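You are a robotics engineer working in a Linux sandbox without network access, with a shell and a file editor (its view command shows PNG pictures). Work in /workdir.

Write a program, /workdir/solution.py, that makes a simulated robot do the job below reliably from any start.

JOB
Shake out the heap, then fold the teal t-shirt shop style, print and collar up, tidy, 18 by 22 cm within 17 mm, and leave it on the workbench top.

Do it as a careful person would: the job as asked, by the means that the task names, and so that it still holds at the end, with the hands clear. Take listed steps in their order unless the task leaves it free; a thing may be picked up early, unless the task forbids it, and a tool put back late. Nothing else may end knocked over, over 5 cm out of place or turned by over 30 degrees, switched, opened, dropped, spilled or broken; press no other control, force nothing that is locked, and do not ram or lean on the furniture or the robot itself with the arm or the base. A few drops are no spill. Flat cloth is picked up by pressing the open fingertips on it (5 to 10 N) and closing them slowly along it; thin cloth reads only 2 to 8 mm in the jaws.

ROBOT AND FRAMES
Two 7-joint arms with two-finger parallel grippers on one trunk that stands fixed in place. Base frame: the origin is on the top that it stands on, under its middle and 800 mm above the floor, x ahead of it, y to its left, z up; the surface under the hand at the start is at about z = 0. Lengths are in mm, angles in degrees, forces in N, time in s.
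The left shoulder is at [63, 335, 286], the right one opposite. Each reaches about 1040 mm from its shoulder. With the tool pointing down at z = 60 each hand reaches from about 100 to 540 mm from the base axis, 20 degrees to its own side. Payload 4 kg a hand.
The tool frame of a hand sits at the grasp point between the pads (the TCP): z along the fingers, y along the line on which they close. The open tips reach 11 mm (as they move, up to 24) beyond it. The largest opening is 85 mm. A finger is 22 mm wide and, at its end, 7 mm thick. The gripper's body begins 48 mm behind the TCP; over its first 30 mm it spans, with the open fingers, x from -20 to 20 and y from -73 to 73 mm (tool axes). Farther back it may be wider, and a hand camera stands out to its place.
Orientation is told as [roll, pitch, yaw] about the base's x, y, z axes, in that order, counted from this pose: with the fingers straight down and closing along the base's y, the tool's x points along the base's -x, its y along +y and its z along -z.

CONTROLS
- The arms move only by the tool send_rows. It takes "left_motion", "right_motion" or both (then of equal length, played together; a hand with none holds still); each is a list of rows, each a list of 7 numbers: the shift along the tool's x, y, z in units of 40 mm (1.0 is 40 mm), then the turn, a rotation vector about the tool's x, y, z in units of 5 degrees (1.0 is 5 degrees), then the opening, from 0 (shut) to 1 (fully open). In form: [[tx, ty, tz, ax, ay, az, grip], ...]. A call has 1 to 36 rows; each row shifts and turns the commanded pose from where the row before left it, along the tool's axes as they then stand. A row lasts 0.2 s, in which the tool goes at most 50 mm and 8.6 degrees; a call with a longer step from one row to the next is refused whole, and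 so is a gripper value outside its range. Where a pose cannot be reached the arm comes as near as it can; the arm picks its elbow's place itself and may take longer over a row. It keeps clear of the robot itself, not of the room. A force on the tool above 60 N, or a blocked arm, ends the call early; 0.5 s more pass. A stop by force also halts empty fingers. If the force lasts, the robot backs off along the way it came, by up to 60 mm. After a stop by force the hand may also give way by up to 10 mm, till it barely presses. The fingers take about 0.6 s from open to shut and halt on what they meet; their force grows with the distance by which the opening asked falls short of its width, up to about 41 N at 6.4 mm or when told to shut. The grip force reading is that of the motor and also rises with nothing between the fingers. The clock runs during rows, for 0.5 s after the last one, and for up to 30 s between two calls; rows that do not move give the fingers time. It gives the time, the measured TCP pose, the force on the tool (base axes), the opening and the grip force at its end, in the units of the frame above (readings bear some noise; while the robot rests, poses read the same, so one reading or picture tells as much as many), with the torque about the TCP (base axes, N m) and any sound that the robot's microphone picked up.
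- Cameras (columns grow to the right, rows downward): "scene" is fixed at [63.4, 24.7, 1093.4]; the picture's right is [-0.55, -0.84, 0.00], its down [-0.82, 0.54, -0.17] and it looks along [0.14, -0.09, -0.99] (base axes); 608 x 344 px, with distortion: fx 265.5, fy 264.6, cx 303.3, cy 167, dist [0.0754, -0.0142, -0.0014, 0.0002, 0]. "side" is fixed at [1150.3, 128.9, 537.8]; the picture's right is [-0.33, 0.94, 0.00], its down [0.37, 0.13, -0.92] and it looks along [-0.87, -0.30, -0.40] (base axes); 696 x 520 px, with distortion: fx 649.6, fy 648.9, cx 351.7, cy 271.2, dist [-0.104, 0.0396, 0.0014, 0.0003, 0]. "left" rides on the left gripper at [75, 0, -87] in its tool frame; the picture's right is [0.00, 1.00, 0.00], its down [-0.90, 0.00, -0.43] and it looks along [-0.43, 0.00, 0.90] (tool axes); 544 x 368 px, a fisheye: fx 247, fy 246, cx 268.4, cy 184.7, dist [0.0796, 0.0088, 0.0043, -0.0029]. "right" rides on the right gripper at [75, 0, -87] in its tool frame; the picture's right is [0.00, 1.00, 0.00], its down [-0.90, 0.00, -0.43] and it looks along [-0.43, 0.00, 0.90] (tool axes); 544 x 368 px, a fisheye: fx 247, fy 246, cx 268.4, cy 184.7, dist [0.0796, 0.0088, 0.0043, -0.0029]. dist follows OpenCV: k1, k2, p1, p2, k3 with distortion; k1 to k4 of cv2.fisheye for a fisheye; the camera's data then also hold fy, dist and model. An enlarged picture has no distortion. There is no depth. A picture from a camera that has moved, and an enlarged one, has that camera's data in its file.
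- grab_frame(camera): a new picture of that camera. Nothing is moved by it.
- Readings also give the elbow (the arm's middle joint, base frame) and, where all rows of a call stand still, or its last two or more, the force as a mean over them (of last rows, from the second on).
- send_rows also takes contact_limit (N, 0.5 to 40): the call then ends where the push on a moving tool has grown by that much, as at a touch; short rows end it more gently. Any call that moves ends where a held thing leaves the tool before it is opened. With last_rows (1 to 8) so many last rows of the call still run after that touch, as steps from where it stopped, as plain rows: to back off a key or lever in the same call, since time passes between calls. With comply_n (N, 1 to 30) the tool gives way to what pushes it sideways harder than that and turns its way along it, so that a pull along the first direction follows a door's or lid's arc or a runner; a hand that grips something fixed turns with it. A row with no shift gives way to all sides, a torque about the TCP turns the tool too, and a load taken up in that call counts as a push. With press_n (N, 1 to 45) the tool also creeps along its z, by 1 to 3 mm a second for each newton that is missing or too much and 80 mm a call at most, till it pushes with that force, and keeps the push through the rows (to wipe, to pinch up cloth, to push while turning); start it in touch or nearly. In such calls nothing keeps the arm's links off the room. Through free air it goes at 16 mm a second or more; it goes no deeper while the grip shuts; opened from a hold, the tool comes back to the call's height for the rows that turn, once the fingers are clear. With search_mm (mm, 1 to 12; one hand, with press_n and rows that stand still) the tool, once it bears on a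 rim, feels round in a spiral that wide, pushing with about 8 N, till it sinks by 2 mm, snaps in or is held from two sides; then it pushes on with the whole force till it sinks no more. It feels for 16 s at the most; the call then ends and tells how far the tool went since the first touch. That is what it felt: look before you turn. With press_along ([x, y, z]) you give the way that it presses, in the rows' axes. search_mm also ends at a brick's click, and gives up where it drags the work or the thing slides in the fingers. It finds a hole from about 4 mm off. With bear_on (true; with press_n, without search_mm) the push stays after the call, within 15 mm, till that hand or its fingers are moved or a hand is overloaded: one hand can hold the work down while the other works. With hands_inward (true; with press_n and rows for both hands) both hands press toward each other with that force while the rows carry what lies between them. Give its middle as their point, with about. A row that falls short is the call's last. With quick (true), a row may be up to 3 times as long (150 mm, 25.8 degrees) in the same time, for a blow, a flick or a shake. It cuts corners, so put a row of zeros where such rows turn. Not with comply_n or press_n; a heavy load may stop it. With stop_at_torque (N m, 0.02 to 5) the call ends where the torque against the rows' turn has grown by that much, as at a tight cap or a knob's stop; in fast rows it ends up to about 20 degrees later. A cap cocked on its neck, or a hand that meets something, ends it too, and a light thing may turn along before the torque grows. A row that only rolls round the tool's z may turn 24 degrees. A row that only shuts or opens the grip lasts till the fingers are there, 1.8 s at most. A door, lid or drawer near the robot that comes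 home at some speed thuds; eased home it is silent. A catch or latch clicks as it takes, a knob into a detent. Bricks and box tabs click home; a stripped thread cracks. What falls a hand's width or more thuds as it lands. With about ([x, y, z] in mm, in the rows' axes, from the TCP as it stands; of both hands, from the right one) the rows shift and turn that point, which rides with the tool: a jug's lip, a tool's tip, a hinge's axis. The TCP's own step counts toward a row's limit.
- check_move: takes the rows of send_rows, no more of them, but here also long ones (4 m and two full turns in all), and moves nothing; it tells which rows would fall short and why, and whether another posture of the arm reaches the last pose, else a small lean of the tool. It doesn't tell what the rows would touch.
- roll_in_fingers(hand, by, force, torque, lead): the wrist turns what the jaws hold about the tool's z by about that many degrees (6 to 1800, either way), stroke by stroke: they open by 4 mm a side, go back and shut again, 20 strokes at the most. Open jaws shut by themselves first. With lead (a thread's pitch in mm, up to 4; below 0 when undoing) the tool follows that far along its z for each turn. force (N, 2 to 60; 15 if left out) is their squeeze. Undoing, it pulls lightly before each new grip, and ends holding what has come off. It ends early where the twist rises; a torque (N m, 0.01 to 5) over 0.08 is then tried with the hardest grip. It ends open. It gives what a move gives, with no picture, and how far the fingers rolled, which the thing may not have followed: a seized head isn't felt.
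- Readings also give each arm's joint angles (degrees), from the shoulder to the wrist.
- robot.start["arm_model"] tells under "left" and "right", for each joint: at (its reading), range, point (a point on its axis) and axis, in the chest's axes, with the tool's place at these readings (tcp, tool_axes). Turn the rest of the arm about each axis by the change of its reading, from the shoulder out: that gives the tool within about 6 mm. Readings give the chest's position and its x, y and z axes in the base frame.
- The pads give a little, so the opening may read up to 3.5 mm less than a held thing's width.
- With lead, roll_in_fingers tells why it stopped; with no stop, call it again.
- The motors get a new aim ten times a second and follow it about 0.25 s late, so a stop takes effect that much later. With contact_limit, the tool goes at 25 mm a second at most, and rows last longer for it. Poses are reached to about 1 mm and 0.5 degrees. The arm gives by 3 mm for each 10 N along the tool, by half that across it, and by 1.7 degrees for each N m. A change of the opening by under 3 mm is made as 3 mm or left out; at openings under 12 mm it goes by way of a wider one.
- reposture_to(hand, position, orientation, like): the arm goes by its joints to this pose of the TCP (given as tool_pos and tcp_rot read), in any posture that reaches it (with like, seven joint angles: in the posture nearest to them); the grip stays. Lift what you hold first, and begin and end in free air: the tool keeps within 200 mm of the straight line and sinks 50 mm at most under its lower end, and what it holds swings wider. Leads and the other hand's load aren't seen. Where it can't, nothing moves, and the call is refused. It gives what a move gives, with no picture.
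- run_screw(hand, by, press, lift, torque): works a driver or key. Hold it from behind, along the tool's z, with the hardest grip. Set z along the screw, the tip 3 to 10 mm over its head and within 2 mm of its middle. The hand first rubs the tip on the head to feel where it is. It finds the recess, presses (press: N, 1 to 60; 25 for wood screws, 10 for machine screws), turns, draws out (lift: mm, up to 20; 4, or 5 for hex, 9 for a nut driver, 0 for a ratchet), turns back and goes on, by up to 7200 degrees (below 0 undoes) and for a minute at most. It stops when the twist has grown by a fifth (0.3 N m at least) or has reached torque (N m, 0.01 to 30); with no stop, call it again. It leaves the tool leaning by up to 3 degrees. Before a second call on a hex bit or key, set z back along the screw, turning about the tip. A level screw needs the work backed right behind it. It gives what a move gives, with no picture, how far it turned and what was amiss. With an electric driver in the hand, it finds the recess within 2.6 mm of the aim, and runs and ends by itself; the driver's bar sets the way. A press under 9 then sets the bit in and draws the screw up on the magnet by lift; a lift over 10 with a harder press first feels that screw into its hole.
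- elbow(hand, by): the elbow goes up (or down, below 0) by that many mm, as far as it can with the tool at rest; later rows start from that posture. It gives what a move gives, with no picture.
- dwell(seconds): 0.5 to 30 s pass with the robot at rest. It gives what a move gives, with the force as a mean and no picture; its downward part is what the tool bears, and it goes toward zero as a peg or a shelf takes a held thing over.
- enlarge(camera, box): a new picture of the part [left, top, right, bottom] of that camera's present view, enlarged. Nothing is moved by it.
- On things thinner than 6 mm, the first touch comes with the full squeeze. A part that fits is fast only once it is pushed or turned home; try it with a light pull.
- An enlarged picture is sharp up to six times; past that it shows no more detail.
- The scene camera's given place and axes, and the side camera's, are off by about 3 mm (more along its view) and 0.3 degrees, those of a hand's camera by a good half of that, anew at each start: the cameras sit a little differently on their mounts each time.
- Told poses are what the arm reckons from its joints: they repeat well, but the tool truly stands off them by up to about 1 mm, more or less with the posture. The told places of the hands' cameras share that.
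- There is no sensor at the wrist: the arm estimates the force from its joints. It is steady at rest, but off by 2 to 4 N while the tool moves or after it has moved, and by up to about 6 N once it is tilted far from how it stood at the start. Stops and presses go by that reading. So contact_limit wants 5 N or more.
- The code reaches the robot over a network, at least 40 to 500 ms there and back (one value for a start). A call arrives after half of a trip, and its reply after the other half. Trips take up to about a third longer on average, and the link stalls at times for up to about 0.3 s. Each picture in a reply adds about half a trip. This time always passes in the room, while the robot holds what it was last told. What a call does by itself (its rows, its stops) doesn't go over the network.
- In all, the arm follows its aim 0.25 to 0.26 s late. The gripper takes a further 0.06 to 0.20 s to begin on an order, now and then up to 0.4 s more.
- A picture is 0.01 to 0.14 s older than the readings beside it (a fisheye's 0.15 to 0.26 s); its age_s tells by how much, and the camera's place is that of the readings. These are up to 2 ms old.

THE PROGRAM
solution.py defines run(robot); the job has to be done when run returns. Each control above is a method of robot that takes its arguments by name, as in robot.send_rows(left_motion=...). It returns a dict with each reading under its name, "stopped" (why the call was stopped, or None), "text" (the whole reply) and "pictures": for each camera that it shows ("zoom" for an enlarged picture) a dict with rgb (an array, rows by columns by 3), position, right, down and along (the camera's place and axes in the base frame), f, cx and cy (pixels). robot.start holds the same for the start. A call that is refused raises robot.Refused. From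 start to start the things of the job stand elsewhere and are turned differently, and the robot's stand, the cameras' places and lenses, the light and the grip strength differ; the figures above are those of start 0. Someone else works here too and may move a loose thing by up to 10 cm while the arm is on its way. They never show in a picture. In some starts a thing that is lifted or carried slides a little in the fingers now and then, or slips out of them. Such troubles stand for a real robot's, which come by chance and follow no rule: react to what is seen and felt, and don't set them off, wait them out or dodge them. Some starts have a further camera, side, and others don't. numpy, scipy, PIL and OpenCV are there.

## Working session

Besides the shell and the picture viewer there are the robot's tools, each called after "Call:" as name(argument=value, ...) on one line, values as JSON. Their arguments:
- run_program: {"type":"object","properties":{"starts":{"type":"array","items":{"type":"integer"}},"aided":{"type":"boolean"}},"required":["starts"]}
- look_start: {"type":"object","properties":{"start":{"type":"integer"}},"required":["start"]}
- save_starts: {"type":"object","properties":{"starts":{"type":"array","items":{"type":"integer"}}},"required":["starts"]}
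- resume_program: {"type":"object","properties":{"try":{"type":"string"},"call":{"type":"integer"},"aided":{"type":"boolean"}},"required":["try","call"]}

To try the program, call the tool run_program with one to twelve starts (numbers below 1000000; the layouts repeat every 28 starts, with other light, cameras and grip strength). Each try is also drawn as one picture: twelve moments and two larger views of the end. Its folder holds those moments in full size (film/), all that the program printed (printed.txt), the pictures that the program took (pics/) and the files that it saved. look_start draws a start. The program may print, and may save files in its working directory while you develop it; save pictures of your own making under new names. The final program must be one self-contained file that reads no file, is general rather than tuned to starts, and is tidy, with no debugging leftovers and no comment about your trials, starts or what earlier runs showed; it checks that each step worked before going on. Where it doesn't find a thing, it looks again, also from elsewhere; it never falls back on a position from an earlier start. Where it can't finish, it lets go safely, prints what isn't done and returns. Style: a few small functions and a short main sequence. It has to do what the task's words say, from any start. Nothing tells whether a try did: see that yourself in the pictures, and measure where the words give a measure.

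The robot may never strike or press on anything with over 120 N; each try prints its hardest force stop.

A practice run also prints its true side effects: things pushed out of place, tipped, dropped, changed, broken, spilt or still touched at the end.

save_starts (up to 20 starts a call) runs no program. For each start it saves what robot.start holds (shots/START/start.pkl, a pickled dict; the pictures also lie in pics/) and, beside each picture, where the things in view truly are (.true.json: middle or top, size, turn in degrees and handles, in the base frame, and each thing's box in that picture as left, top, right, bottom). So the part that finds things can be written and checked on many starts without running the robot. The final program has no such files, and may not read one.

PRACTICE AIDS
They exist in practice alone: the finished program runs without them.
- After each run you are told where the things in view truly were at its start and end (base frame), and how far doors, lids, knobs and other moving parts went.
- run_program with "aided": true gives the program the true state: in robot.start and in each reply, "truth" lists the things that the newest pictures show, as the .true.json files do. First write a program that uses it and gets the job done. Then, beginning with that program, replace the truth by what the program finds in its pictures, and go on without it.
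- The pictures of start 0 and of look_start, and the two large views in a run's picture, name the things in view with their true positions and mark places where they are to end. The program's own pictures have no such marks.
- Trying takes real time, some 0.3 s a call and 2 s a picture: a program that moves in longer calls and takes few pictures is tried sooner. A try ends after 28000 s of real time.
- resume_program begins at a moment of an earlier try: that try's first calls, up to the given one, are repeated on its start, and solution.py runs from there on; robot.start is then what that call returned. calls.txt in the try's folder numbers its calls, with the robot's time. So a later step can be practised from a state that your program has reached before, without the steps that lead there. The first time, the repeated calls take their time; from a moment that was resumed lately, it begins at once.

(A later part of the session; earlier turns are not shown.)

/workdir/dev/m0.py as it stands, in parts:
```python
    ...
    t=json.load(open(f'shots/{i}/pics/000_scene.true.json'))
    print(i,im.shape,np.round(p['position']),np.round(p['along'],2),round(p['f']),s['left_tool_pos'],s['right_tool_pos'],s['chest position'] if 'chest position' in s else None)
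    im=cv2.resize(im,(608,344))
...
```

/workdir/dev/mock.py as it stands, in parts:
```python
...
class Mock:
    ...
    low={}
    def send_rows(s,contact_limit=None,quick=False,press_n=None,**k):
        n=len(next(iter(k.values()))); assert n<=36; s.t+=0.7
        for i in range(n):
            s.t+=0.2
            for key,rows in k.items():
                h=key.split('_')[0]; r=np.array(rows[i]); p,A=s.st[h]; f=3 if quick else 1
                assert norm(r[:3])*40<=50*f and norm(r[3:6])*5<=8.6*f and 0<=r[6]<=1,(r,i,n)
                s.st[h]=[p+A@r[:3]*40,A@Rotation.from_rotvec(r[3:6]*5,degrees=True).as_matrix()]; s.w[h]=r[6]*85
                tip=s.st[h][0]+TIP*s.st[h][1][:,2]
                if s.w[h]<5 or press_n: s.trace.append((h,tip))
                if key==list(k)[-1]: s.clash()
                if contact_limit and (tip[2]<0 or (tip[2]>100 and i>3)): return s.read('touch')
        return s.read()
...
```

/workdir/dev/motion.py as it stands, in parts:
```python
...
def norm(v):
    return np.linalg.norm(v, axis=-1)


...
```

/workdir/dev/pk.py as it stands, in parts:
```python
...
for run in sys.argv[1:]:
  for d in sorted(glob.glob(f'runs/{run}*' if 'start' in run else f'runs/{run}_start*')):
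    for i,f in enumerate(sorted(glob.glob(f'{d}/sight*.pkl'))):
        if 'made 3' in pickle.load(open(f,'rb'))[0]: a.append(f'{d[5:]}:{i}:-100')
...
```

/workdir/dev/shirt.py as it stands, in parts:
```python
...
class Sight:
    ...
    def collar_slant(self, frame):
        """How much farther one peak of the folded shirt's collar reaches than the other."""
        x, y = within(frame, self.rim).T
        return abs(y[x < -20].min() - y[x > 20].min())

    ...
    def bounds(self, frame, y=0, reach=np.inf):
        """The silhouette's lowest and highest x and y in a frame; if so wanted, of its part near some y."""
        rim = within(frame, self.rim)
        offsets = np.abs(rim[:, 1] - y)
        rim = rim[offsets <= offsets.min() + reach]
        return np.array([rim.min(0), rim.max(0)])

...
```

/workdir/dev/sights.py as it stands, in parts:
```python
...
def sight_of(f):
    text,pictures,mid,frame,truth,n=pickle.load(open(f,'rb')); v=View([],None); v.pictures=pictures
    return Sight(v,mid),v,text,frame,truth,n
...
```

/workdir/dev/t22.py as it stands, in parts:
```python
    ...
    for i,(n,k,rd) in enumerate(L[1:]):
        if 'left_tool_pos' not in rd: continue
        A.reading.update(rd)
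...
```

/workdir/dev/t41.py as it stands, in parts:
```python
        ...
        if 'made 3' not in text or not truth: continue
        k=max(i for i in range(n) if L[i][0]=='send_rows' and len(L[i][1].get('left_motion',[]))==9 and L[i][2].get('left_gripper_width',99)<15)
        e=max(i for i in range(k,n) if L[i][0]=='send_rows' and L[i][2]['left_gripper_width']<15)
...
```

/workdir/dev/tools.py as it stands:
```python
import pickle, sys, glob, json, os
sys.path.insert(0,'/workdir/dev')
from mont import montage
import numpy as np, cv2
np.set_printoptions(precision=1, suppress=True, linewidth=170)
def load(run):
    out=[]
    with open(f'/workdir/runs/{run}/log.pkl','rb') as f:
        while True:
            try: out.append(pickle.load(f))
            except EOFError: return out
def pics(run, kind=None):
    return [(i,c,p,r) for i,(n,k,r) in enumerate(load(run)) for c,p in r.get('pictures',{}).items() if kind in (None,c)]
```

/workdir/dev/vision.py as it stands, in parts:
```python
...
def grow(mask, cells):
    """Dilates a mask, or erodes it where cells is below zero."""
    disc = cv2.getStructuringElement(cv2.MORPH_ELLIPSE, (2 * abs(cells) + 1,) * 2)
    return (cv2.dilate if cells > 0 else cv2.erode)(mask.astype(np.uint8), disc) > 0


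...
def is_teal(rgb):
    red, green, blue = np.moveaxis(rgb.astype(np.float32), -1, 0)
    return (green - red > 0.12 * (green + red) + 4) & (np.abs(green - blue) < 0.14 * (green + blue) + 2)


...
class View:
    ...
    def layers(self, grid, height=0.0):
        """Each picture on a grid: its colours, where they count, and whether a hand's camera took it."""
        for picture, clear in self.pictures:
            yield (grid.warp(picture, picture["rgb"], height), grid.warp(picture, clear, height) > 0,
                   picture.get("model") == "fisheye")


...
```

View /workdir/v/a.png

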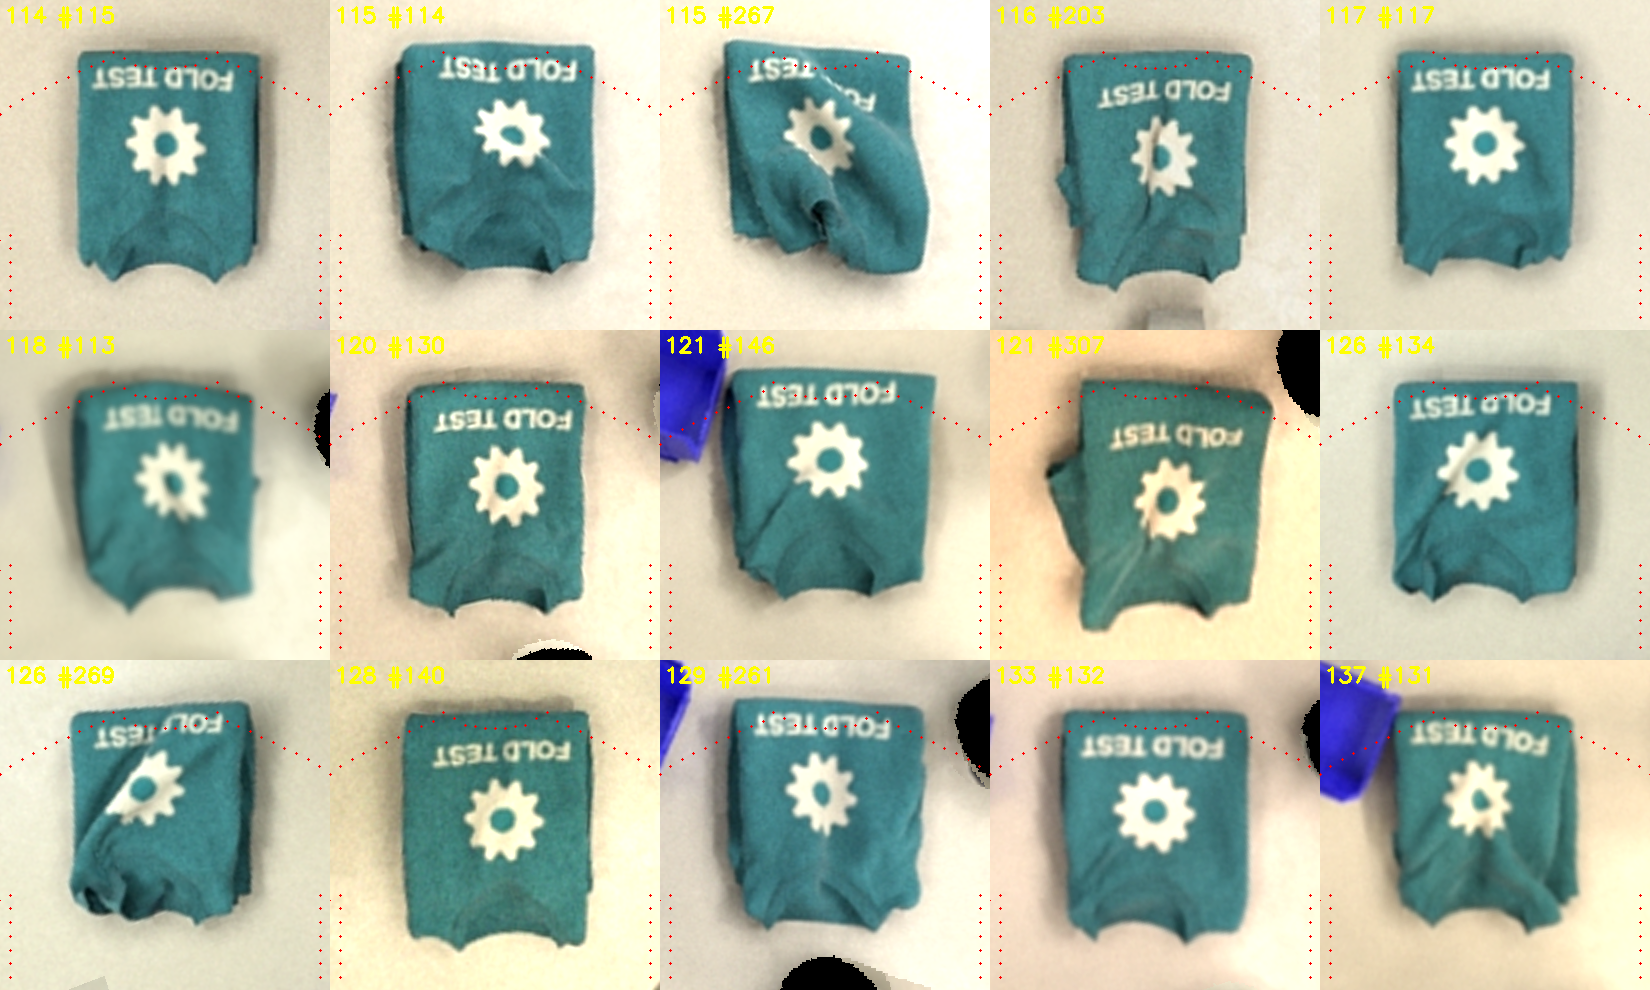

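```bash
cd /workdir && cat > dev/t50.py <<'E'
# top folds: pinch widths/forces and the result
from sights import *
for run in sys.argv[1:]:
  for d in sorted(glob.glob(f'runs/{run}_start*')):
    L=[]; f=open(d+'/log.pkl','rb')
    try:
        while 1:
            n,k,r=pickle.load(f); r.pop('pictures',None); L.append((n,k,r))
    except EOFError: pass
    prev=None
    for f in sorted(glob.glob(f'{d}/sight*.pkl')):
        t=pickle.load(open(f,'rb')); text,n=t[0],t[5]
        if 'made 3' in text and prev and 'made 2' in prev[0]:
            seg=[(i,L[i]) for i in range(prev[1],n) if L[i][0]=='send_rows' and 'left_motion' in L[i][1] and 'right_motion' in L[i][1] and L[i][1]['left_motion'][-1][6]==0]
            s,v,text,frame,truth,n=sight_of(f); dd=np.ptp(s.bounds(frame),axis=0)
            w=lambda r:f"{r['left_gripper_width']:.1f}/{r['right_gripper_width']:.1f}"
            g=lambda r:f"{r['left_grip_force']:2.0f}/{r['right_grip_force']:2.0f}"
            if not seg: continue
            a,b=seg[0][1][2],seg[-1][1][2]
            sep=lambda r:norm(np.subtract(r['left_tool_pos'],r['right_tool_pos']))
            print(f"{d[5:8]} {d[14:]:>3} {prev[0][5:16]} -> {dd.round()} f{s.area/dd.prod():.2f} s{s.collar_slant(frame):2.0f} | w {w(a)} g {g(a)} Fz {a['left_force'][2]:.0f}/{a['right_force'][2]:.0f} -> {w(b)} g {g(b)} Fz {b['left_force'][2]:.0f}/{b['right_force'][2]:.0f} sep {sep(a):.0f} calls {len(seg)}")
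        prev=text,n
E
python3 dev/t50.py 015 016 017
```

```text
015  10 [171. 439.] -> [167. 221.] f0.93 s 8 | w 5.7/5.7 g  3/ 4 Fz 5/7 -> 2.7/3.3 g 25/25 Fz 4/3 sep 149 calls 4
015  21 [181. 439.] -> [195. 207.] f0.84 s15 | w 4.0/5.9 g  6/ 6 Fz 6/6 -> 2.0/3.2 g 42/42 Fz -0/1 sep 139 calls 4
015  25 [174. 432.] -> [191. 216.] f0.92 s 5 | w 5.8/5.0 g  7/ 4 Fz 7/7 -> 5.0/2.2 g  5/35 Fz 2/4 sep 133 calls 4
015  28 [181. 434.] -> [183. 228.] f0.92 s 3 | w 6.3/6.3 g  6/ 8 Fz 6/9 -> 3.3/3.7 g 36/36 Fz 2/3 sep 142 calls 3
015  31 [181. 430.] -> [182. 214.] f0.92 s 6 | w 5.9/5.5 g  5/ 7 Fz 6/6 -> 3.5/3.1 g 40/41 Fz 1/4 sep 146 calls 3
015  31 [173. 428.] -> [190. 223.] f0.88 s 3 | w 2.3/7.0 g 41/11 Fz 5/8 -> 2.3/6.6 g 41/ 9 Fz 1/2 sep 143 calls 3
015  34 [179. 420.] -> [193. 225.] f0.89 s 1 | w 2.0/5.9 g 30/ 7 Fz 2/10 -> 2.0/3.6 g 30/30 Fz -2/1 sep 133 calls 3
015  35 [178. 432.] -> [183. 226.] f0.91 s 4 | w 6.1/6.1 g  6/ 4 Fz 2/8 -> 5.6/3.2 g  5/27 Fz -0/3 sep 148 calls 4
015  36 [178. 436.] -> [181. 209.] f0.89 s11 | w 4.6/2.3 g  5/ 7 Fz 5/8 -> 4.6/2.3 g  5/ 7 Fz 3/-1 sep 130 calls 3
015  42 [183. 437.] -> [188. 220.] f0.92 s10 | w 5.2/5.2 g  9/ 6 Fz 5/8 -> 4.8/2.9 g  8/36 Fz 1/0 sep 146 calls 3
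015  44 [175. 435.] -> [177. 221.] f0.95 s 3 | w 6.4/6.1 g  4/ 3 Fz 4/6 -> 4.0/1.9 g 25/25 Fz 1/1 sep 141 calls 3
015   9 [182. 437.] -> [186. 220.] f0.92 s 7 | w 1.9/2.4 g 40/40 Fz 6/7 -> 1.9/2.4 g 40/40 Fz 3/1 sep 138 calls 3
016 101 [182. 436.] -> [185. 218.] f0.90 s 1 | w 4.1/4.8 g  3/ 8 Fz 4/10 -> 2.4/4.3 g 28/ 8 Fz 2/-1 sep 146 calls 4
016  56 [183. 437.] -> [182. 220.] f0.92 s 2 | w 2.4/4.9 g 22/ 3 Fz 5/7 -> 2.4/2.8 g 22/22 Fz 1/0 sep 146 calls 3
016  56 [179. 432.] -> [180. 223.] f0.92 s 7 | w 3.8/5.9 g 22/ 4 Fz 5/8 -> 3.5/2.8 g 22/21 Fz 2/1 sep 148 calls 3
016  58 [172. 437.] -> [183. 209.] f0.90 s 3 | w 4.8/5.6 g  5/ 6 Fz 5/7 -> 2.4/2.4 g 28/27 Fz 2/1 sep 143 calls 3
016  62 [180. 428.] -> [184. 202.] f0.87 s 2 | w 2.7/1.5 g 41/41 Fz 0/8 -> 2.4/1.2 g 41/41 Fz -0/3 sep 141 calls 4
016  64 [190. 424.] -> [182. 224.] f0.92 s 1 | w 7.1/7.1 g  5/ 3 Fz 4/10 -> 3.6/3.6 g 22/21 Fz 2/2 sep 136 calls 3
016  65 [184. 425.] -> [188. 227.] f0.88 s 5 | w 4.1/3.5 g  7/33 Fz 5/9 -> 4.1/3.5 g  6/33 Fz 2/2 sep 144 calls 3
016  67 [170. 431.] -> [184. 225.] f0.92 s 3 | w 2.3/4.3 g 27/27 Fz 5/8 -> 2.0/4.1 g 27/27 Fz -0/5 sep 134 calls 3
016  67 [179. 432.] -> [178. 225.] f0.93 s 3 | w 4.1/6.4 g  5/ 8 Fz 4/10 -> 3.5/4.3 g  5/27 Fz -1/4 sep 153 calls 3
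016  77 [182. 428.] -> [184. 205.] f0.91 s11 | w 3.2/2.8 g 43/39 Fz 3/7 -> 3.2/2.8 g 43/39 Fz 0/2 sep 150 calls 4
016  81 [175. 420.] -> [185. 211.] f0.88 s 7 | w 3.2/6.0 g 32/ 6 Fz 6/7 -> 3.2/3.6 g 31/34 Fz 1/-1 sep 137 calls 4
016  82 [176. 435.] -> [180. 211.] f0.93 s 1 | w 6.0/6.4 g  3/ 5 Fz 3/8 -> 3.2/3.2 g 25/25 Fz -0/2 sep 143 calls 4
016  82 [182. 423.] -> [187. 237.] f0.84 s22 | w 6.4/6.4 g  9/ 5 Fz 4/8 -> 4.8/3.2 g 25/25 Fz 0/3 sep 127 calls 4
016  82 [183. 419.] -> [188. 232.] f0.84 s20 | w 4.4/7.2 g  2/ 7 Fz 2/8 -> 2.3/6.0 g 25/ 4 Fz -0/0 sep 129 calls 3
017 114 [175. 433.] -> [174. 218.] f0.94 s 1 | w 2.8/6.0 g 22/ 3 Fz 5/7 -> 2.8/2.8 g 22/24 Fz 0/2 sep 155 calls 4
017 115 [186. 437.] -> [194. 218.] f0.92 s 1 | w 5.2/5.6 g  6/ 6 Fz 4/8 -> 2.3/3.2 g 34/34 Fz -2/3 sep 149 calls 4
017 115 [178. 439.] -> [195. 220.] f0.83 s21 | w 2.0/3.6 g 34/33 Fz 6/7 -> 1.6/3.2 g 34/34 Fz 0/3 sep 144 calls 4
017 116 [183. 432.] -> [189. 225.] f0.88 s 7 | w 7.6/7.2 g  3/ 5 Fz 5/8 -> 3.1/6.0 g 19/ 3 Fz -1/1 sep 144 calls 5
017 117 [172. 440.] -> [174. 219.] f0.93 s 4 | w 6.8/3.2 g  2/23 Fz 6/5 -> 2.8/3.2 g 23/23 Fz 1/-0 sep 151 calls 4
017 118 [182. 435.] -> [182. 218.] f0.87 s 5 | w 3.6/4.4 g  4/10 Fz 2/9 -> 2.0/4.0 g 44/ 8 Fz 0/2 sep 133 calls 3
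017 120 [182. 436.] -> [177. 225.] f0.92 s 2 | w 5.5/3.5 g  4/38 Fz 2/9 -> 3.5/3.2 g 38/38 Fz 1/-1 sep 138 calls 3
017 121 [193. 434.] -> [204. 214.] f0.88 s 5 | w 5.3/5.3 g  8/ 8 Fz 2/7 -> 4.7/2.5 g  7/36 Fz 1/1 sep 144 calls 3
017 121 [176. 429.] -> [208. 234.] f0.77 s16 | w 5.9/4.7 g  8/ 8 Fz 6/5 -> 3.7/4.3 g 36/ 6 Fz 1/-1 sep 145 calls 4
017 126 [184. 432.] -> [182. 213.] f0.93 s12 | w 2.0/6.8 g 24/ 6 Fz 3/7 -> 1.6/3.6 g 24/23 Fz 1/2 sep 150 calls 4
017 126 [173. 429.] -> [177. 210.] f0.91 s 4 | w 4.8/6.0 g  3/ 4 Fz 5/8 -> 0.0/3.2 g 20/23 Fz -1/1 sep 146 calls 5
017 128 [182. 434.] -> [183. 229.] f0.92 s 5 | w 2.0/6.0 g 28/ 4 Fz 3/4 -> 2.0/3.6 g 28/31 Fz -1/-1 sep 154 calls 4
017 129 [184. 427.] -> [193. 216.] f0.90 s 2 | w 2.0/6.0 g 29/ 4 Fz 2/9 -> 2.0/3.2 g 29/29 Fz -1/1 sep 136 calls 4
017 133 [179. 427.] -> [182. 219.] f0.91 s11 | w 5.5/5.5 g  6/ 4 Fz 6/8 -> 5.3/5.3 g  5/ 3 Fz 3/0 sep 138 calls 3
017 137 [182. 423.] -> [179. 207.] f0.90 s 3 | w 3.6/2.1 g 20/20 Fz 4/7 -> 3.1/2.1 g 20/20 Fz 2/2 sep 142 calls 3
```

```bash
cd /workdir && cat > dev/pk2.py <<'E'
# montage of the bands before each top fold
import sys,glob,pickle,subprocess
a=[]
for run in sys.argv[1:]:
  for d in sorted(glob.glob(f'runs/{run}*' if 'start' in run else f'runs/{run}_start*')):
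    for i,f in enumerate(sorted(glob.glob(f'{d}/sight*.pkl'))):
        if 'made 3' in pickle.load(open(f,'rb'))[0]: a.append(f'{d[5:]}:{i-1}:-205:2.05')
subprocess.run(['python3','dev/close.py','8','115',*a])
E
rm -f v/a.png; python3 dev/pk2.py 017
```

```text
(no output)
```

View /workdir/v/a.png

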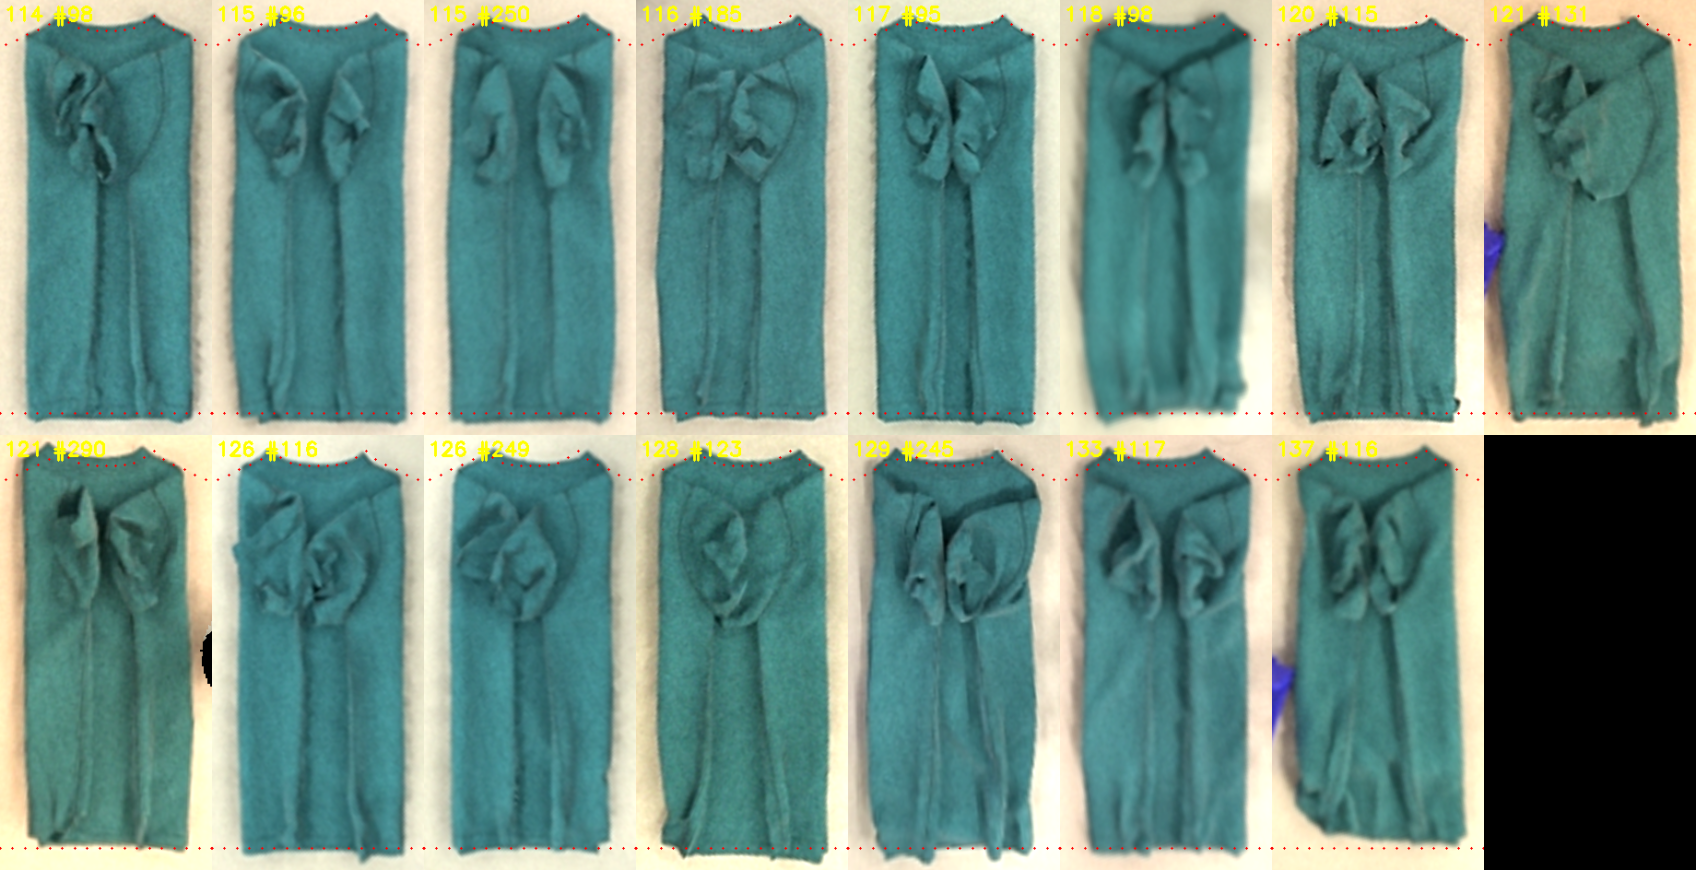

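```bash
cd /workdir && awk 'index($0,"#251 ")==1{p=1} index($0,"#263 ")==1{p=0} p' runs/017_start115/log.txt | cut -c1-150; echo; awk 'index($0,"#254 ")==1{p=1} index($0,"#265 ")==1{p=0} p' runs/017_start126/log.txt | cut -c1-150; ls runs/017_start115/film | head -20
```

```text
#251 reposture_to t=740.4 real=2621 hand=left position=[297, 21, 170] like=[33, 32, 0, 99, 0, 70, -55]
     l p=[297.3, 20.9, 170.5] r=[0, -32, -157] F=[0.3, -3.6, 1.4] w=84.8 g=0.1 q=[20, 34, -18, 99, -18, 67, -50]
#252 reposture_to t=749.9 real=2627 hand=right position=[169, -40, 174] like=[72, 10, 0, 124, 0, 44, -50]
     r p=[168.6, -39.6, 173.8] r=[0, 4, -157] F=[-0.5, -0.6, 1.5] w=85.2 g=0.1 q=[69, 10, -3, 124, 5, 44, -53]
#253 send_rows t=751.7 real=2631 left_motion=6 right_motion=6
     l p=[297.4, 21.1, 37.9] r=[0, -31, -158] F=[-0.3, -2.2, -0.1] w=43.9 g=0.0 q=[21, 48, -17, 104, -18, 49, -43]
     r p=[168.3, -40.5, 41.5] r=[0, 4, -158] F=[-1.1, -1.3, 2.1] w=44.5 g=0.1 q=[73, 29, 2, 134, 7, 14, -56]
#254 send_rows t=753.2 real=2637 left_motion=7 contact_limit=6 STOP=stopped in row 5 (left hand): the force on the tool changed by as much as was aske
     l p=[297.7, 21.3, 28.6] r=[0, -31, -158] F=[1.7, -3.4, 1.9] w=43.9 g=0.2 q=[21, 49, -17, 104, -18, 47, -42]
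#255 send_rows t=754.9 real=2645 right_motion=7 contact_limit=6 STOP=stopped in row 6 (right hand): the force on the tool changed by as much as was as
     r p=[168.8, -39.5, 26.2] r=[0, 4, -158] F=[0.3, -0.1, 4.8] w=44.5 g=0.4 q=[74, 32, 3, 135, 7, 11, -56]
#256 send_rows t=757.3 real=2657 left_motion=9 right_motion=9
     l p=[306.7, 1.3, 30.0] r=[0, -32, -158] F=[1.9, -2.9, 5.8] w=2.0 g=34.3 q=[23, 50, -17, 100, -18, 50, -44]
     r p=[176.5, -59.3, 28.3] r=[0, 4, -157] F=[-2.5, 0.5, 7.2] w=3.6 g=33.4 q=[71, 31, 3, 138, 8, 8, -54]
#257 send_rows t=760.5 real=2677 left_motion=13 right_motion=13
     l p=[344.7, -96.5, 162.4] r=[-5, -29, -156] F=[1.0, -2.6, -0.7] w=2.0 g=34.0 q=[34, 48, -16, 70, -14, 79, -64]
     r p=[219.7, -155.1, 160.0] r=[-9, -3, -157] F=[-1.1, -0.8, 0.6] w=3.2 g=33.6 q=[33, 4, -3, 135, -14, 42, -2]
#258 send_rows t=763.1 real=2695 left_motion=10 right_motion=10
     l p=[377.8, -185.7, 178.8] r=[59, -17, -167] F=[0.6, 0.0, -3.4] w=1.6 g=34.4 q=[-3, 66, -72, 116, -32, -17, -11]
     r p=[266.7, -259.8, 184.7] r=[-18, -12, -156] F=[-1.2, -1.2, 0.3] w=3.2 g=34.1 q=[11, 11, 12, 125, -15, 64, 32]
#259 elbow t=768.0 real=2719 hand=left by=200
     l p=[377.1, -186.7, 178.5] r=[59, -17, -167] F=[-0.2, -2.8, -1.5] w=1.6 g=33.2 q=[22, 42, -24, 116, 60, -33, -123]
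     left hand out of reach, approached as far as the arm can: row 1
#260 send_rows t=773.2 real=2754 left_motion=12 right_motion=12
     l p=[445.2, -354.9, 43.6] r=[32, -10, -160] F=[-1.7, 0.0, 0.1] w=1.6 g=34.4 q=[42, 67, -30, 60, 15, 29, -82]
     r p=[322.3, -416.1, 45.0] r=[-11, 9, -158] F=[-1.7, -2.0, 3.2] w=3.2 g=34.2 q=[-29, 30, 7, 136, -43, 25, 98]
#261 send_rows t=775.6 real=2769 left_motion=9 right_motion=9
     l p=[455.4, -382.2, 185.0] r=[32, -10, -160] F=[-1.6, -0.7, -1.7] w=35.6 g=0.0 q=[45, 62, -32, 43, 14, 50, -83]
     r p=[333.3, -443.2, 179.9] r=[-11, 9, -158] F=[-1.0, 0.4, 0.3] w=36.4 g=0.1 q=[-20, 12, 19, 123, -21, 53, 75]
#262 reposture_to t=780.2 real=2785 hand=left position=[295, -234, 452] like=[69, 28, 0, 47, 0, 84, -9]
     l p=[294.8, -233.6, 452.2] r=[0, 22, 120] F=[-0.1, 0.1, 0.0] w=35.6 g=0.0 q=[68, 28, -1, 48, 4, 84, -9]

#254 send_rows t=816.5 real=2688 right_motion=7 contact_limit=6 STOP=stopped in row 5 (right hand): the force on the tool changed by as much as was as
     r p=[320.6, -44.8, 27.7] r=[0, -32, 149] F=[0.1, -1.2, 3.5] w=44.8 g=0.3 q=[17, 48, -14, 106, -24, 46, -40]
#255 send_rows t=818.8 real=2705 left_motion=9 right_motion=9
     l p=[201.8, 40.5, 28.8] r=[0, 11, 148] F=[-1.0, -1.0, 5.0] w=4.8 g=2.7 q=[78, 32, 11, 139, 21, 1, -59]
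     r p=[332.1, -26.2, 29.5] r=[0, -32, 149] F=[-0.3, -1.6, 8.4] w=6.0 g=3.5 q=[19, 49, -14, 102, -23, 48, -42]
#256 send_rows t=821.5 real=2725 left_motion=9 right_motion=9
     l p=[239.1, 96.6, 131.5] r=[19, 3, 149] F=[-0.2, -0.6, -0.5] w=1.6 g=24.0 q=[-3, 19, -44, 135, -11, 26, 2]
     r p=[354.5, 14.6, 123.7] r=[-20, -25, 153] F=[0.3, -1.7, -0.1] w=3.6 g=24.1 q=[12, 34, -23, 112, -34, 35, -35]
#257 elbow t=822.7 real=2733 hand=left by=200
     l p=[239.0, 96.4, 131.2] r=[19, 3, 149] F=[-0.2, -0.9, -0.3] w=1.6 g=23.3 q=[5, 17, -34, 135, -19, 28, 11]
     left hand out of reach, approached as far as the arm can: row 1
#258 elbow t=823.9 real=2740 hand=right by=200
     r p=[354.3, 14.5, 123.4] r=[-20, -25, 153] F=[0.7, -1.0, 0.8] w=3.6 g=23.7 q=[18, 33, -15, 112, -40, 38, -29]
     right hand out of reach, approached as far as the arm can: row 1
#259 send_rows t=825.9 real=2754 left_motion=7 right_motion=7
     l p=[286.7, 171.9, 188.5] r=[0, 0, 149] F=[-0.8, -0.4, -0.1] w=1.2 g=23.3 q=[3, 7, -34, 125, 5, 49, -9]
     r p=[407.2, 98.7, 178.4] r=[-3, -28, 149] F=[1.0, 0.5, 1.0] w=3.2 g=23.6 q=[34, 44, -5, 72, -24, 73, -60]
#260 send_rows t=827.5 real=2763 left_motion=3 right_motion=3
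     l p=[310.0, 221.8, 188.5] r=[14, 12, 150] F=[-1.4, -0.2, 0.2] w=1.2 g=24.3 q=[-35, 3, -38, 133, -24, 42, 46]
     r p=[426.3, 137.8, 182.3] r=[-11, -19, 150] F=[0.2, -0.1, -0.8] w=3.2 g=23.6 q=[39, 41, -3, 75, -22, 61, -62]
#261 send_rows t=830.6 real=2784 left_motion=11 right_motion=11 STOP=stopped in row 11 (left hand): the held thing left the tool; the commanded pose i
     l p=[403.0, 386.5, 42.3] r=[14, 29, 152] F=[0.2, -0.4, -0.7] w=0.0 g=20.0 q=[-66, 47, -40, 131, -22, 10, 89]
     r p=[518.7, 292.4, 44.8] r=[-16, -12, 150] F=[0.4, 0.4, 1.3] w=3.2 g=23.4 q=[48, 70, 2, 37, -20, 60, -71]
#262 send_rows t=832.5 real=2797 left_motion=7
     l p=[402.9, 385.7, 220.2] r=[13, 29, 152] F=[-0.3, 1.0, -0.2] w=44.4 g=0.1 q=[-76, 17, -47, 121, -26, 48, 80]
#263 send_rows t=834.5 real=2809 right_motion=7
     r p=[517.1, 290.3, 221.1] r=[-21, -12, 150] F=[-0.3, -1.4, -0.2] w=43.6 g=0.1 q=[48, 58, 2, 34, -19, 71, -75]
#264 reposture_to t=842.4 real=2815 hand=right position=[386, -17, 452] like=[30, 12, 0, 70, 0, 90, 70]
     r p=[385.9, -17.7, 452.0] r=[0, 22, -80] F=[0.8, -0.3, -0.1] w=43.6 g=0.0 q=[20, 13, -13, 70, -17, 89, 66]
00_0s.png
01_57s.png
02_130s.png
03_200s.png
04_296s.png
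05_418s.png
06_622s.png
07_731s.png
08_830s.png
09_935s.png
10_1057s.png
11_1197s.png
```

```bash
cd /workdir; rm -f v/a.png; python3 dev/sights.py 6 017_start115:8:12 017_start115:18:26 017_start116:1:6 017_start129:1:12 017_start121:9:14
```

```text
(no output)
```

View /workdir/v/a.png

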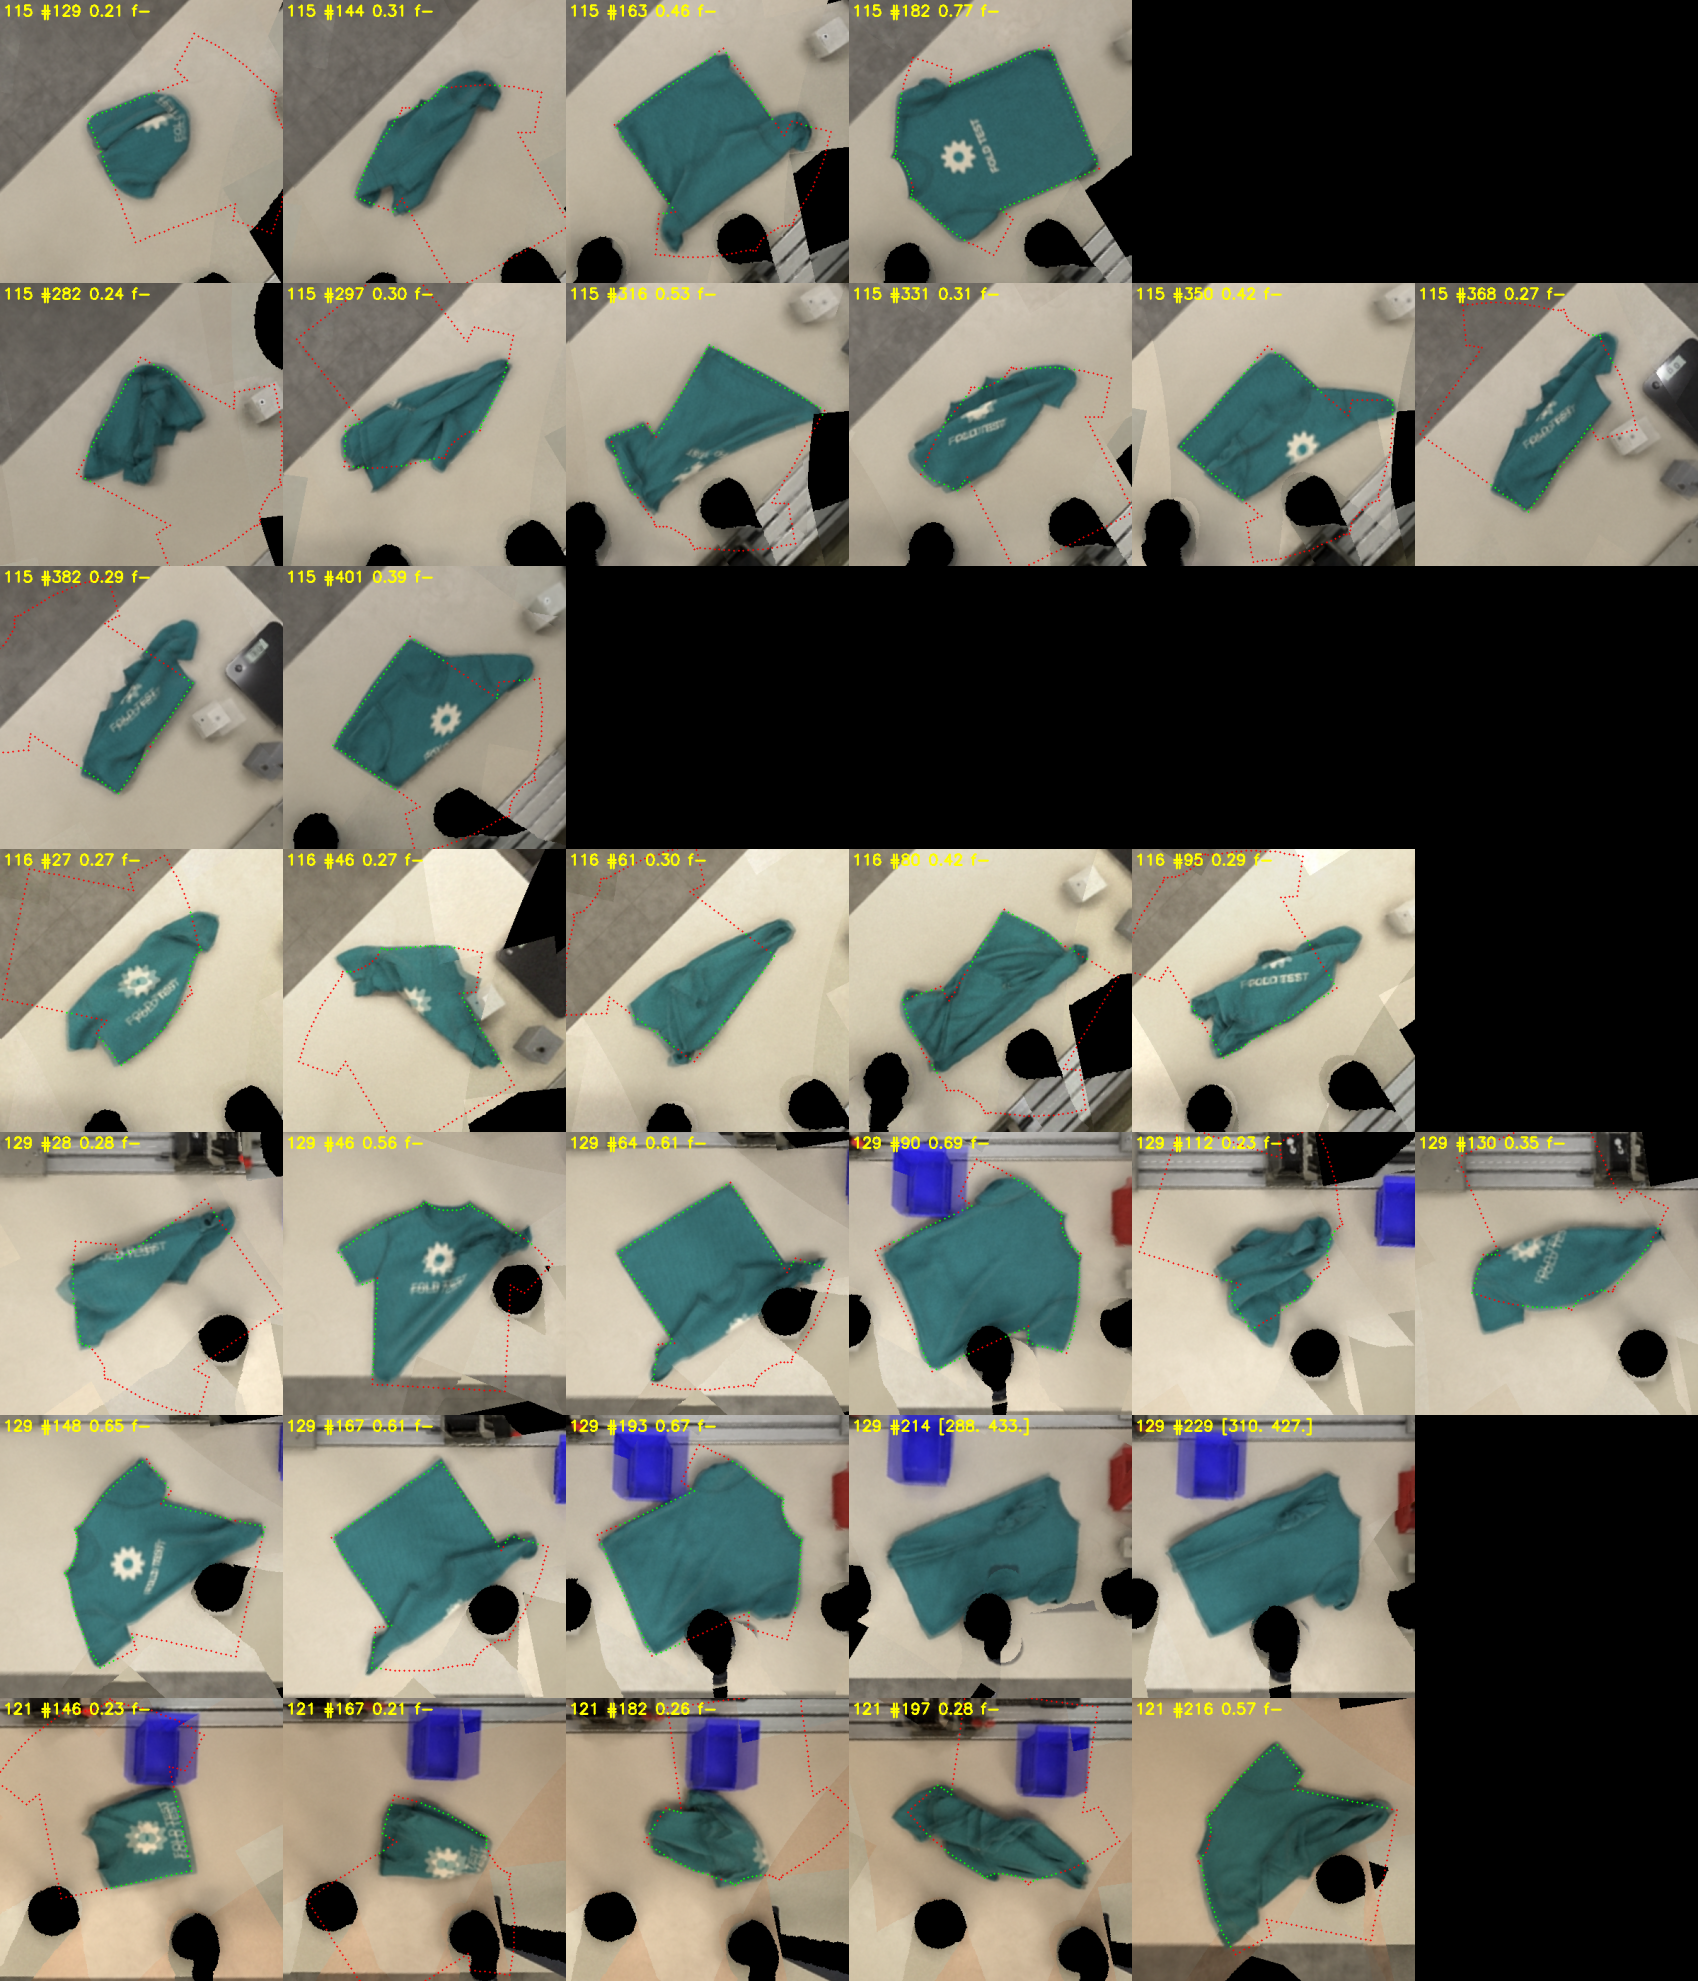

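```bash
cd /workdir && grep 'NOTE #90 \|NOTE #193 ' runs/017_start129/log.txt | cut -c1-140 | grep -v grip; cat > dev/t51.py <<'E'
from sights import *
import subprocess
R=[]
for run in ('014','015','016','017'):
  for d in sorted(glob.glob(f'runs/{run}_start*')):
    for i,f in enumerate(sorted(glob.glob(f'{d}/sight*.pkl'))):
        if 'made 3' not in pickle.load(open(f,'rb'))[0] or (d.endswith('016_start58') and i>6): continue
        s,v,text,frame,truth,n=sight_of(f); a=[]
        for rgb,clear,close in v.layers(s.grid,20):
            if not close: continue
            red=cv2.GaussianBlur(rgb[...,0].astype('f4'),(0,0),1); t=is_teal(rgb); t&=red<1.35*np.median(red[t&s.mask])
            m=grow(t&clear,-4)&grow(s.mask,-4)
            g=cv2.GaussianBlur(np.log(rgb[...,1].astype('f4')+5),(0,0),1.5)
            gr=np.hypot(*np.gradient(g))[m]
            a.append((gr.mean()*100,np.percentile(gr,90)*100,g[m].std()*100, (g[m]<np.median(g[m])-0.25).mean()*100))
        R.append((np.mean(a,0),f'{d[5:]}:{i}:-100',truth and truth['top_z'],truth and truth['neck'][2]))
R.sort(key=lambda r:r[0][1])
for r in R: print(r[0].round(1),r[1],r[2],r[3])
subprocess.run(['python3','dev/close.py','9','135',*[r[1] for r in R]])
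E
rm -f v/a.png; python3 dev/t51.py
```

```text
NOTE #90 t=295.9 body 0.70 low [-183. -417.] high [236.  13.]
NOTE #90 t=295.9 area 126676 share 0.69 print 0 folding - ['hem']
NOTE #90 t=295.9 sleeve hand 6202 2248 best place [ 255. -189. -158.] 1905
NOTE #193 t=611.8 body 0.82 low [-189. -416.] high [198.  10.]
NOTE #193 t=611.8 fold cost 1183 own 134 via [[[-114, -393], [-114, -393], [-59, -393]], [[-163, -108], [-163, -108], [-24, -108]]]
NOTE #193 t=611.8 area 124644 share 0.67 print 0 folding - ready
NOTE #193 t=611.8 fold cost 1183 own 134 via [[[-114, -393], [-114, -393], [-59, -393]], [[-163, -108], [-163, -108], [-24, -108]]]
numpy/_core/fromnumeric.py:3860: RuntimeWarning: Mean of empty slice.
  return _methods._mean(a, axis=axis, dtype=dtype,
numpy/_core/_methods.py:144: RuntimeWarning: invalid value encountered in divide
  ret = ret.dtype.type(ret / rcount)
/workdir/dev/t51.py:15: RuntimeWarning: Mean of empty slice.
  a.append((gr.mean()*100,np.percentile(gr,90)*100,g[m].std()*100, (g[m]<np.median(g[m])-0.25).mean()*100))
Traceback (most recent call last):
  File "/workdir/dev/t51.py", line 15, in <module>
    a.append((gr.mean()*100,np.percentile(gr,90)*100,g[m].std()*100, (g[m]<np.median(g[m])-0.25).mean()*100))
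                            ~~~~~~~~~~~~~^^^^^^^
IndexError: index -1 is out of bounds for axis 0 with size 0
```

View /workdir/v/a.png

```text
The path /workdir/v/a.png does not exist. Please provide a valid path.
```

```bash
cd /workdir && sed -i 's/^            g=cv2.GaussianBlur(np.log/            if m.sum()<1000: continue\n            g=cv2.GaussianBlur(np.log/' dev/t51.py && rm -f v/a.png; python3 dev/t51.py 2>&1 | cut -c1-70 | sed 's/_start/_/; s/:-100//'
```

```text
  return _methods._mean(a, axis=axis, dtype=dtype,
  ret = ret.dtype.type(ret / rcount)
  ret = ret.dtype.type(ret / rcount)
Traceback (most recent call last):
  File "/workdir/dev/t51.py", line 18, in <module>
    R.sort(key=lambda r:r[0][1])
    ~~~~~~^^^^^^^^^^^^^^^^^^^^^^
  File "/workdir/dev/t51.py", line 18, in <lambda>
    R.sort(key=lambda r:r[0][1])
                        ~~~~^^^
IndexError: invalid index to scalar variable.
```

View /workdir/v/a.png

```text
The path /workdir/v/a.png does not exist. Please provide a valid path.
```

```bash
cd /workdir && sed -i 's/^        R.append((np.mean(a,0)/        if not a: print("NONE",f,[(c,(cl\&s.mask).sum()) for _,cl,c in v.layers(s.grid,20)]); continue\n        R.append((np.mean(a,0)/' dev/t51.py && rm -f v/a.png; python3 dev/t51.py 2>/dev/null | cut -c1-130 | sed 's/_start/_/; s/:-100//'
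```

```text
NONE runs/017_117/sight07.pkl [(False, np.int64(8905)), (True, np.int64(0))]
[1.  2.  6.1 0. ] 017_128:7 None None
[1.1 2.  7.  1.2] 014_13:6 34.0 2.0
[1.3 2.4 6.1 0.1] 014_18:7 35.0 2.0
[1.3 2.4 6.2 0.3] 014_15:6 35.0 2.0
[1.3 2.5 7.5 0.4] 015_31:15 38.0 2.0
[1.3 2.5 5.7 0.5] 016_56:6 41.0 2.0
[1.3 2.6 9.3 1.8] 014_22:7 36.0 2.0
[1.5 2.7 7.3 0.9] 016_56:16 39.0 2.0
[1.4 2.7 8.3 1. ] 017_133:7 None None
[1.4 2.7 8.8 2.5] 014_19:6 36.0 4.0
[1.5 2.8 7.2 0.7] 014_16:7 50.0 3.0
[1.5 2.8 7.2 0.4] 016_67:6 37.0 2.0
[1.5 2.8 7.2 1.3] 016_67:17 36.0 2.0
[1.5 2.8 7.9 0.4] 015_44:7 42.0 2.0
[1.5 2.9 7.2 1. ] 014_4:7 37.0 2.0
[1.6 3.  8.6 0.9] 016_64:10 38.0 2.0
[1.6 3.1 9.9 3.3] 014_6:6 36.0 2.0
[ 1.7  3.1 10.5  3.6] 015_10:6 37.0 2.0
[1.5 3.3 9.4 3.5] 017_121:18 None None
[1.7 3.3 8.7 2. ] 015_25:16 41.0 2.0
[1.6 3.4 8.2 1.9] 017_114:6 None None
[ 1.8  3.4 10.   1.8] 017_115:6 None None
[1.6 3.4 9.7 2.7] 015_9:7 38.0 3.0
[1.6 3.5 8.1 1.3] 016_58:6 38.0 9.0
[1.8 3.6 8.9 2.4] 015_21:14 45.0 5.0
[1.9 3.6 8.6 1.4] 015_35:18 37.0 2.0
[ 1.9  3.7 10.2  2.6] 015_31:6 44.0 2.0
[ 1.9  3.7 11.9  2.9] 014_20:7 38.0 2.0
[ 1.9  3.8 11.7  4.5] 015_28:13 36.0 2.0
[ 1.9  3.8 11.8  4.2] 016_65:8 37.0 2.0
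[2.1 4.  9.8 2.6] 017_129:13 None None
[1.9 4.1 9.6 2.7] 017_116:11 None None
[ 2.   4.1 10.8  3.4] 016_82:7 42.0 4.0
[ 2.1  4.2 10.7  2.3] 017_120:7 None None
[ 2.   4.3 10.6  3.8] 016_101:8 45.0 2.0
[ 2.4  4.4 12.8  5.2] 016_77:8 52.0 36.0
[ 2.1  4.5 11.1  3.1] 017_118:6 None None
[ 2.3  4.7 13.6  7.8] 016_81:7 45.0 5.0
[ 2.1  4.7 10.5  4.4] 017_126:7 None None
[ 2.4  4.9 12.8  7.2] 017_137:7 None None
[ 2.3  4.9 11.4  5.2] 016_82:9 42.0 6.0
[ 2.4  5.1 12.3  5.5] 016_82:12 46.0 10.0
[ 2.2  5.1 11.8  4.9] 017_121:8 None None
[ 2.5  5.4 17.1 11.5] 014_8:7 46.0 28.0
[ 2.2  5.4 12.   5.7] 015_42:6 40.0 2.0
[ 2.5  5.9 12.4  4.9] 016_62:14 44.0 4.0
[ 3.   5.9 19.2 15.2] 017_115:16 None None
[ 3.   6.3 16.6 14. ] 014_2:6 93.0 42.0
[ 2.9  7.2 19.5 12.1] 015_34:7 39.0 2.0
[ 3.2  7.2 16.4 12.5] 015_36:6 58.0 20.0
[ 3.   7.5 17.4 14.9] 017_126:16 None None
```

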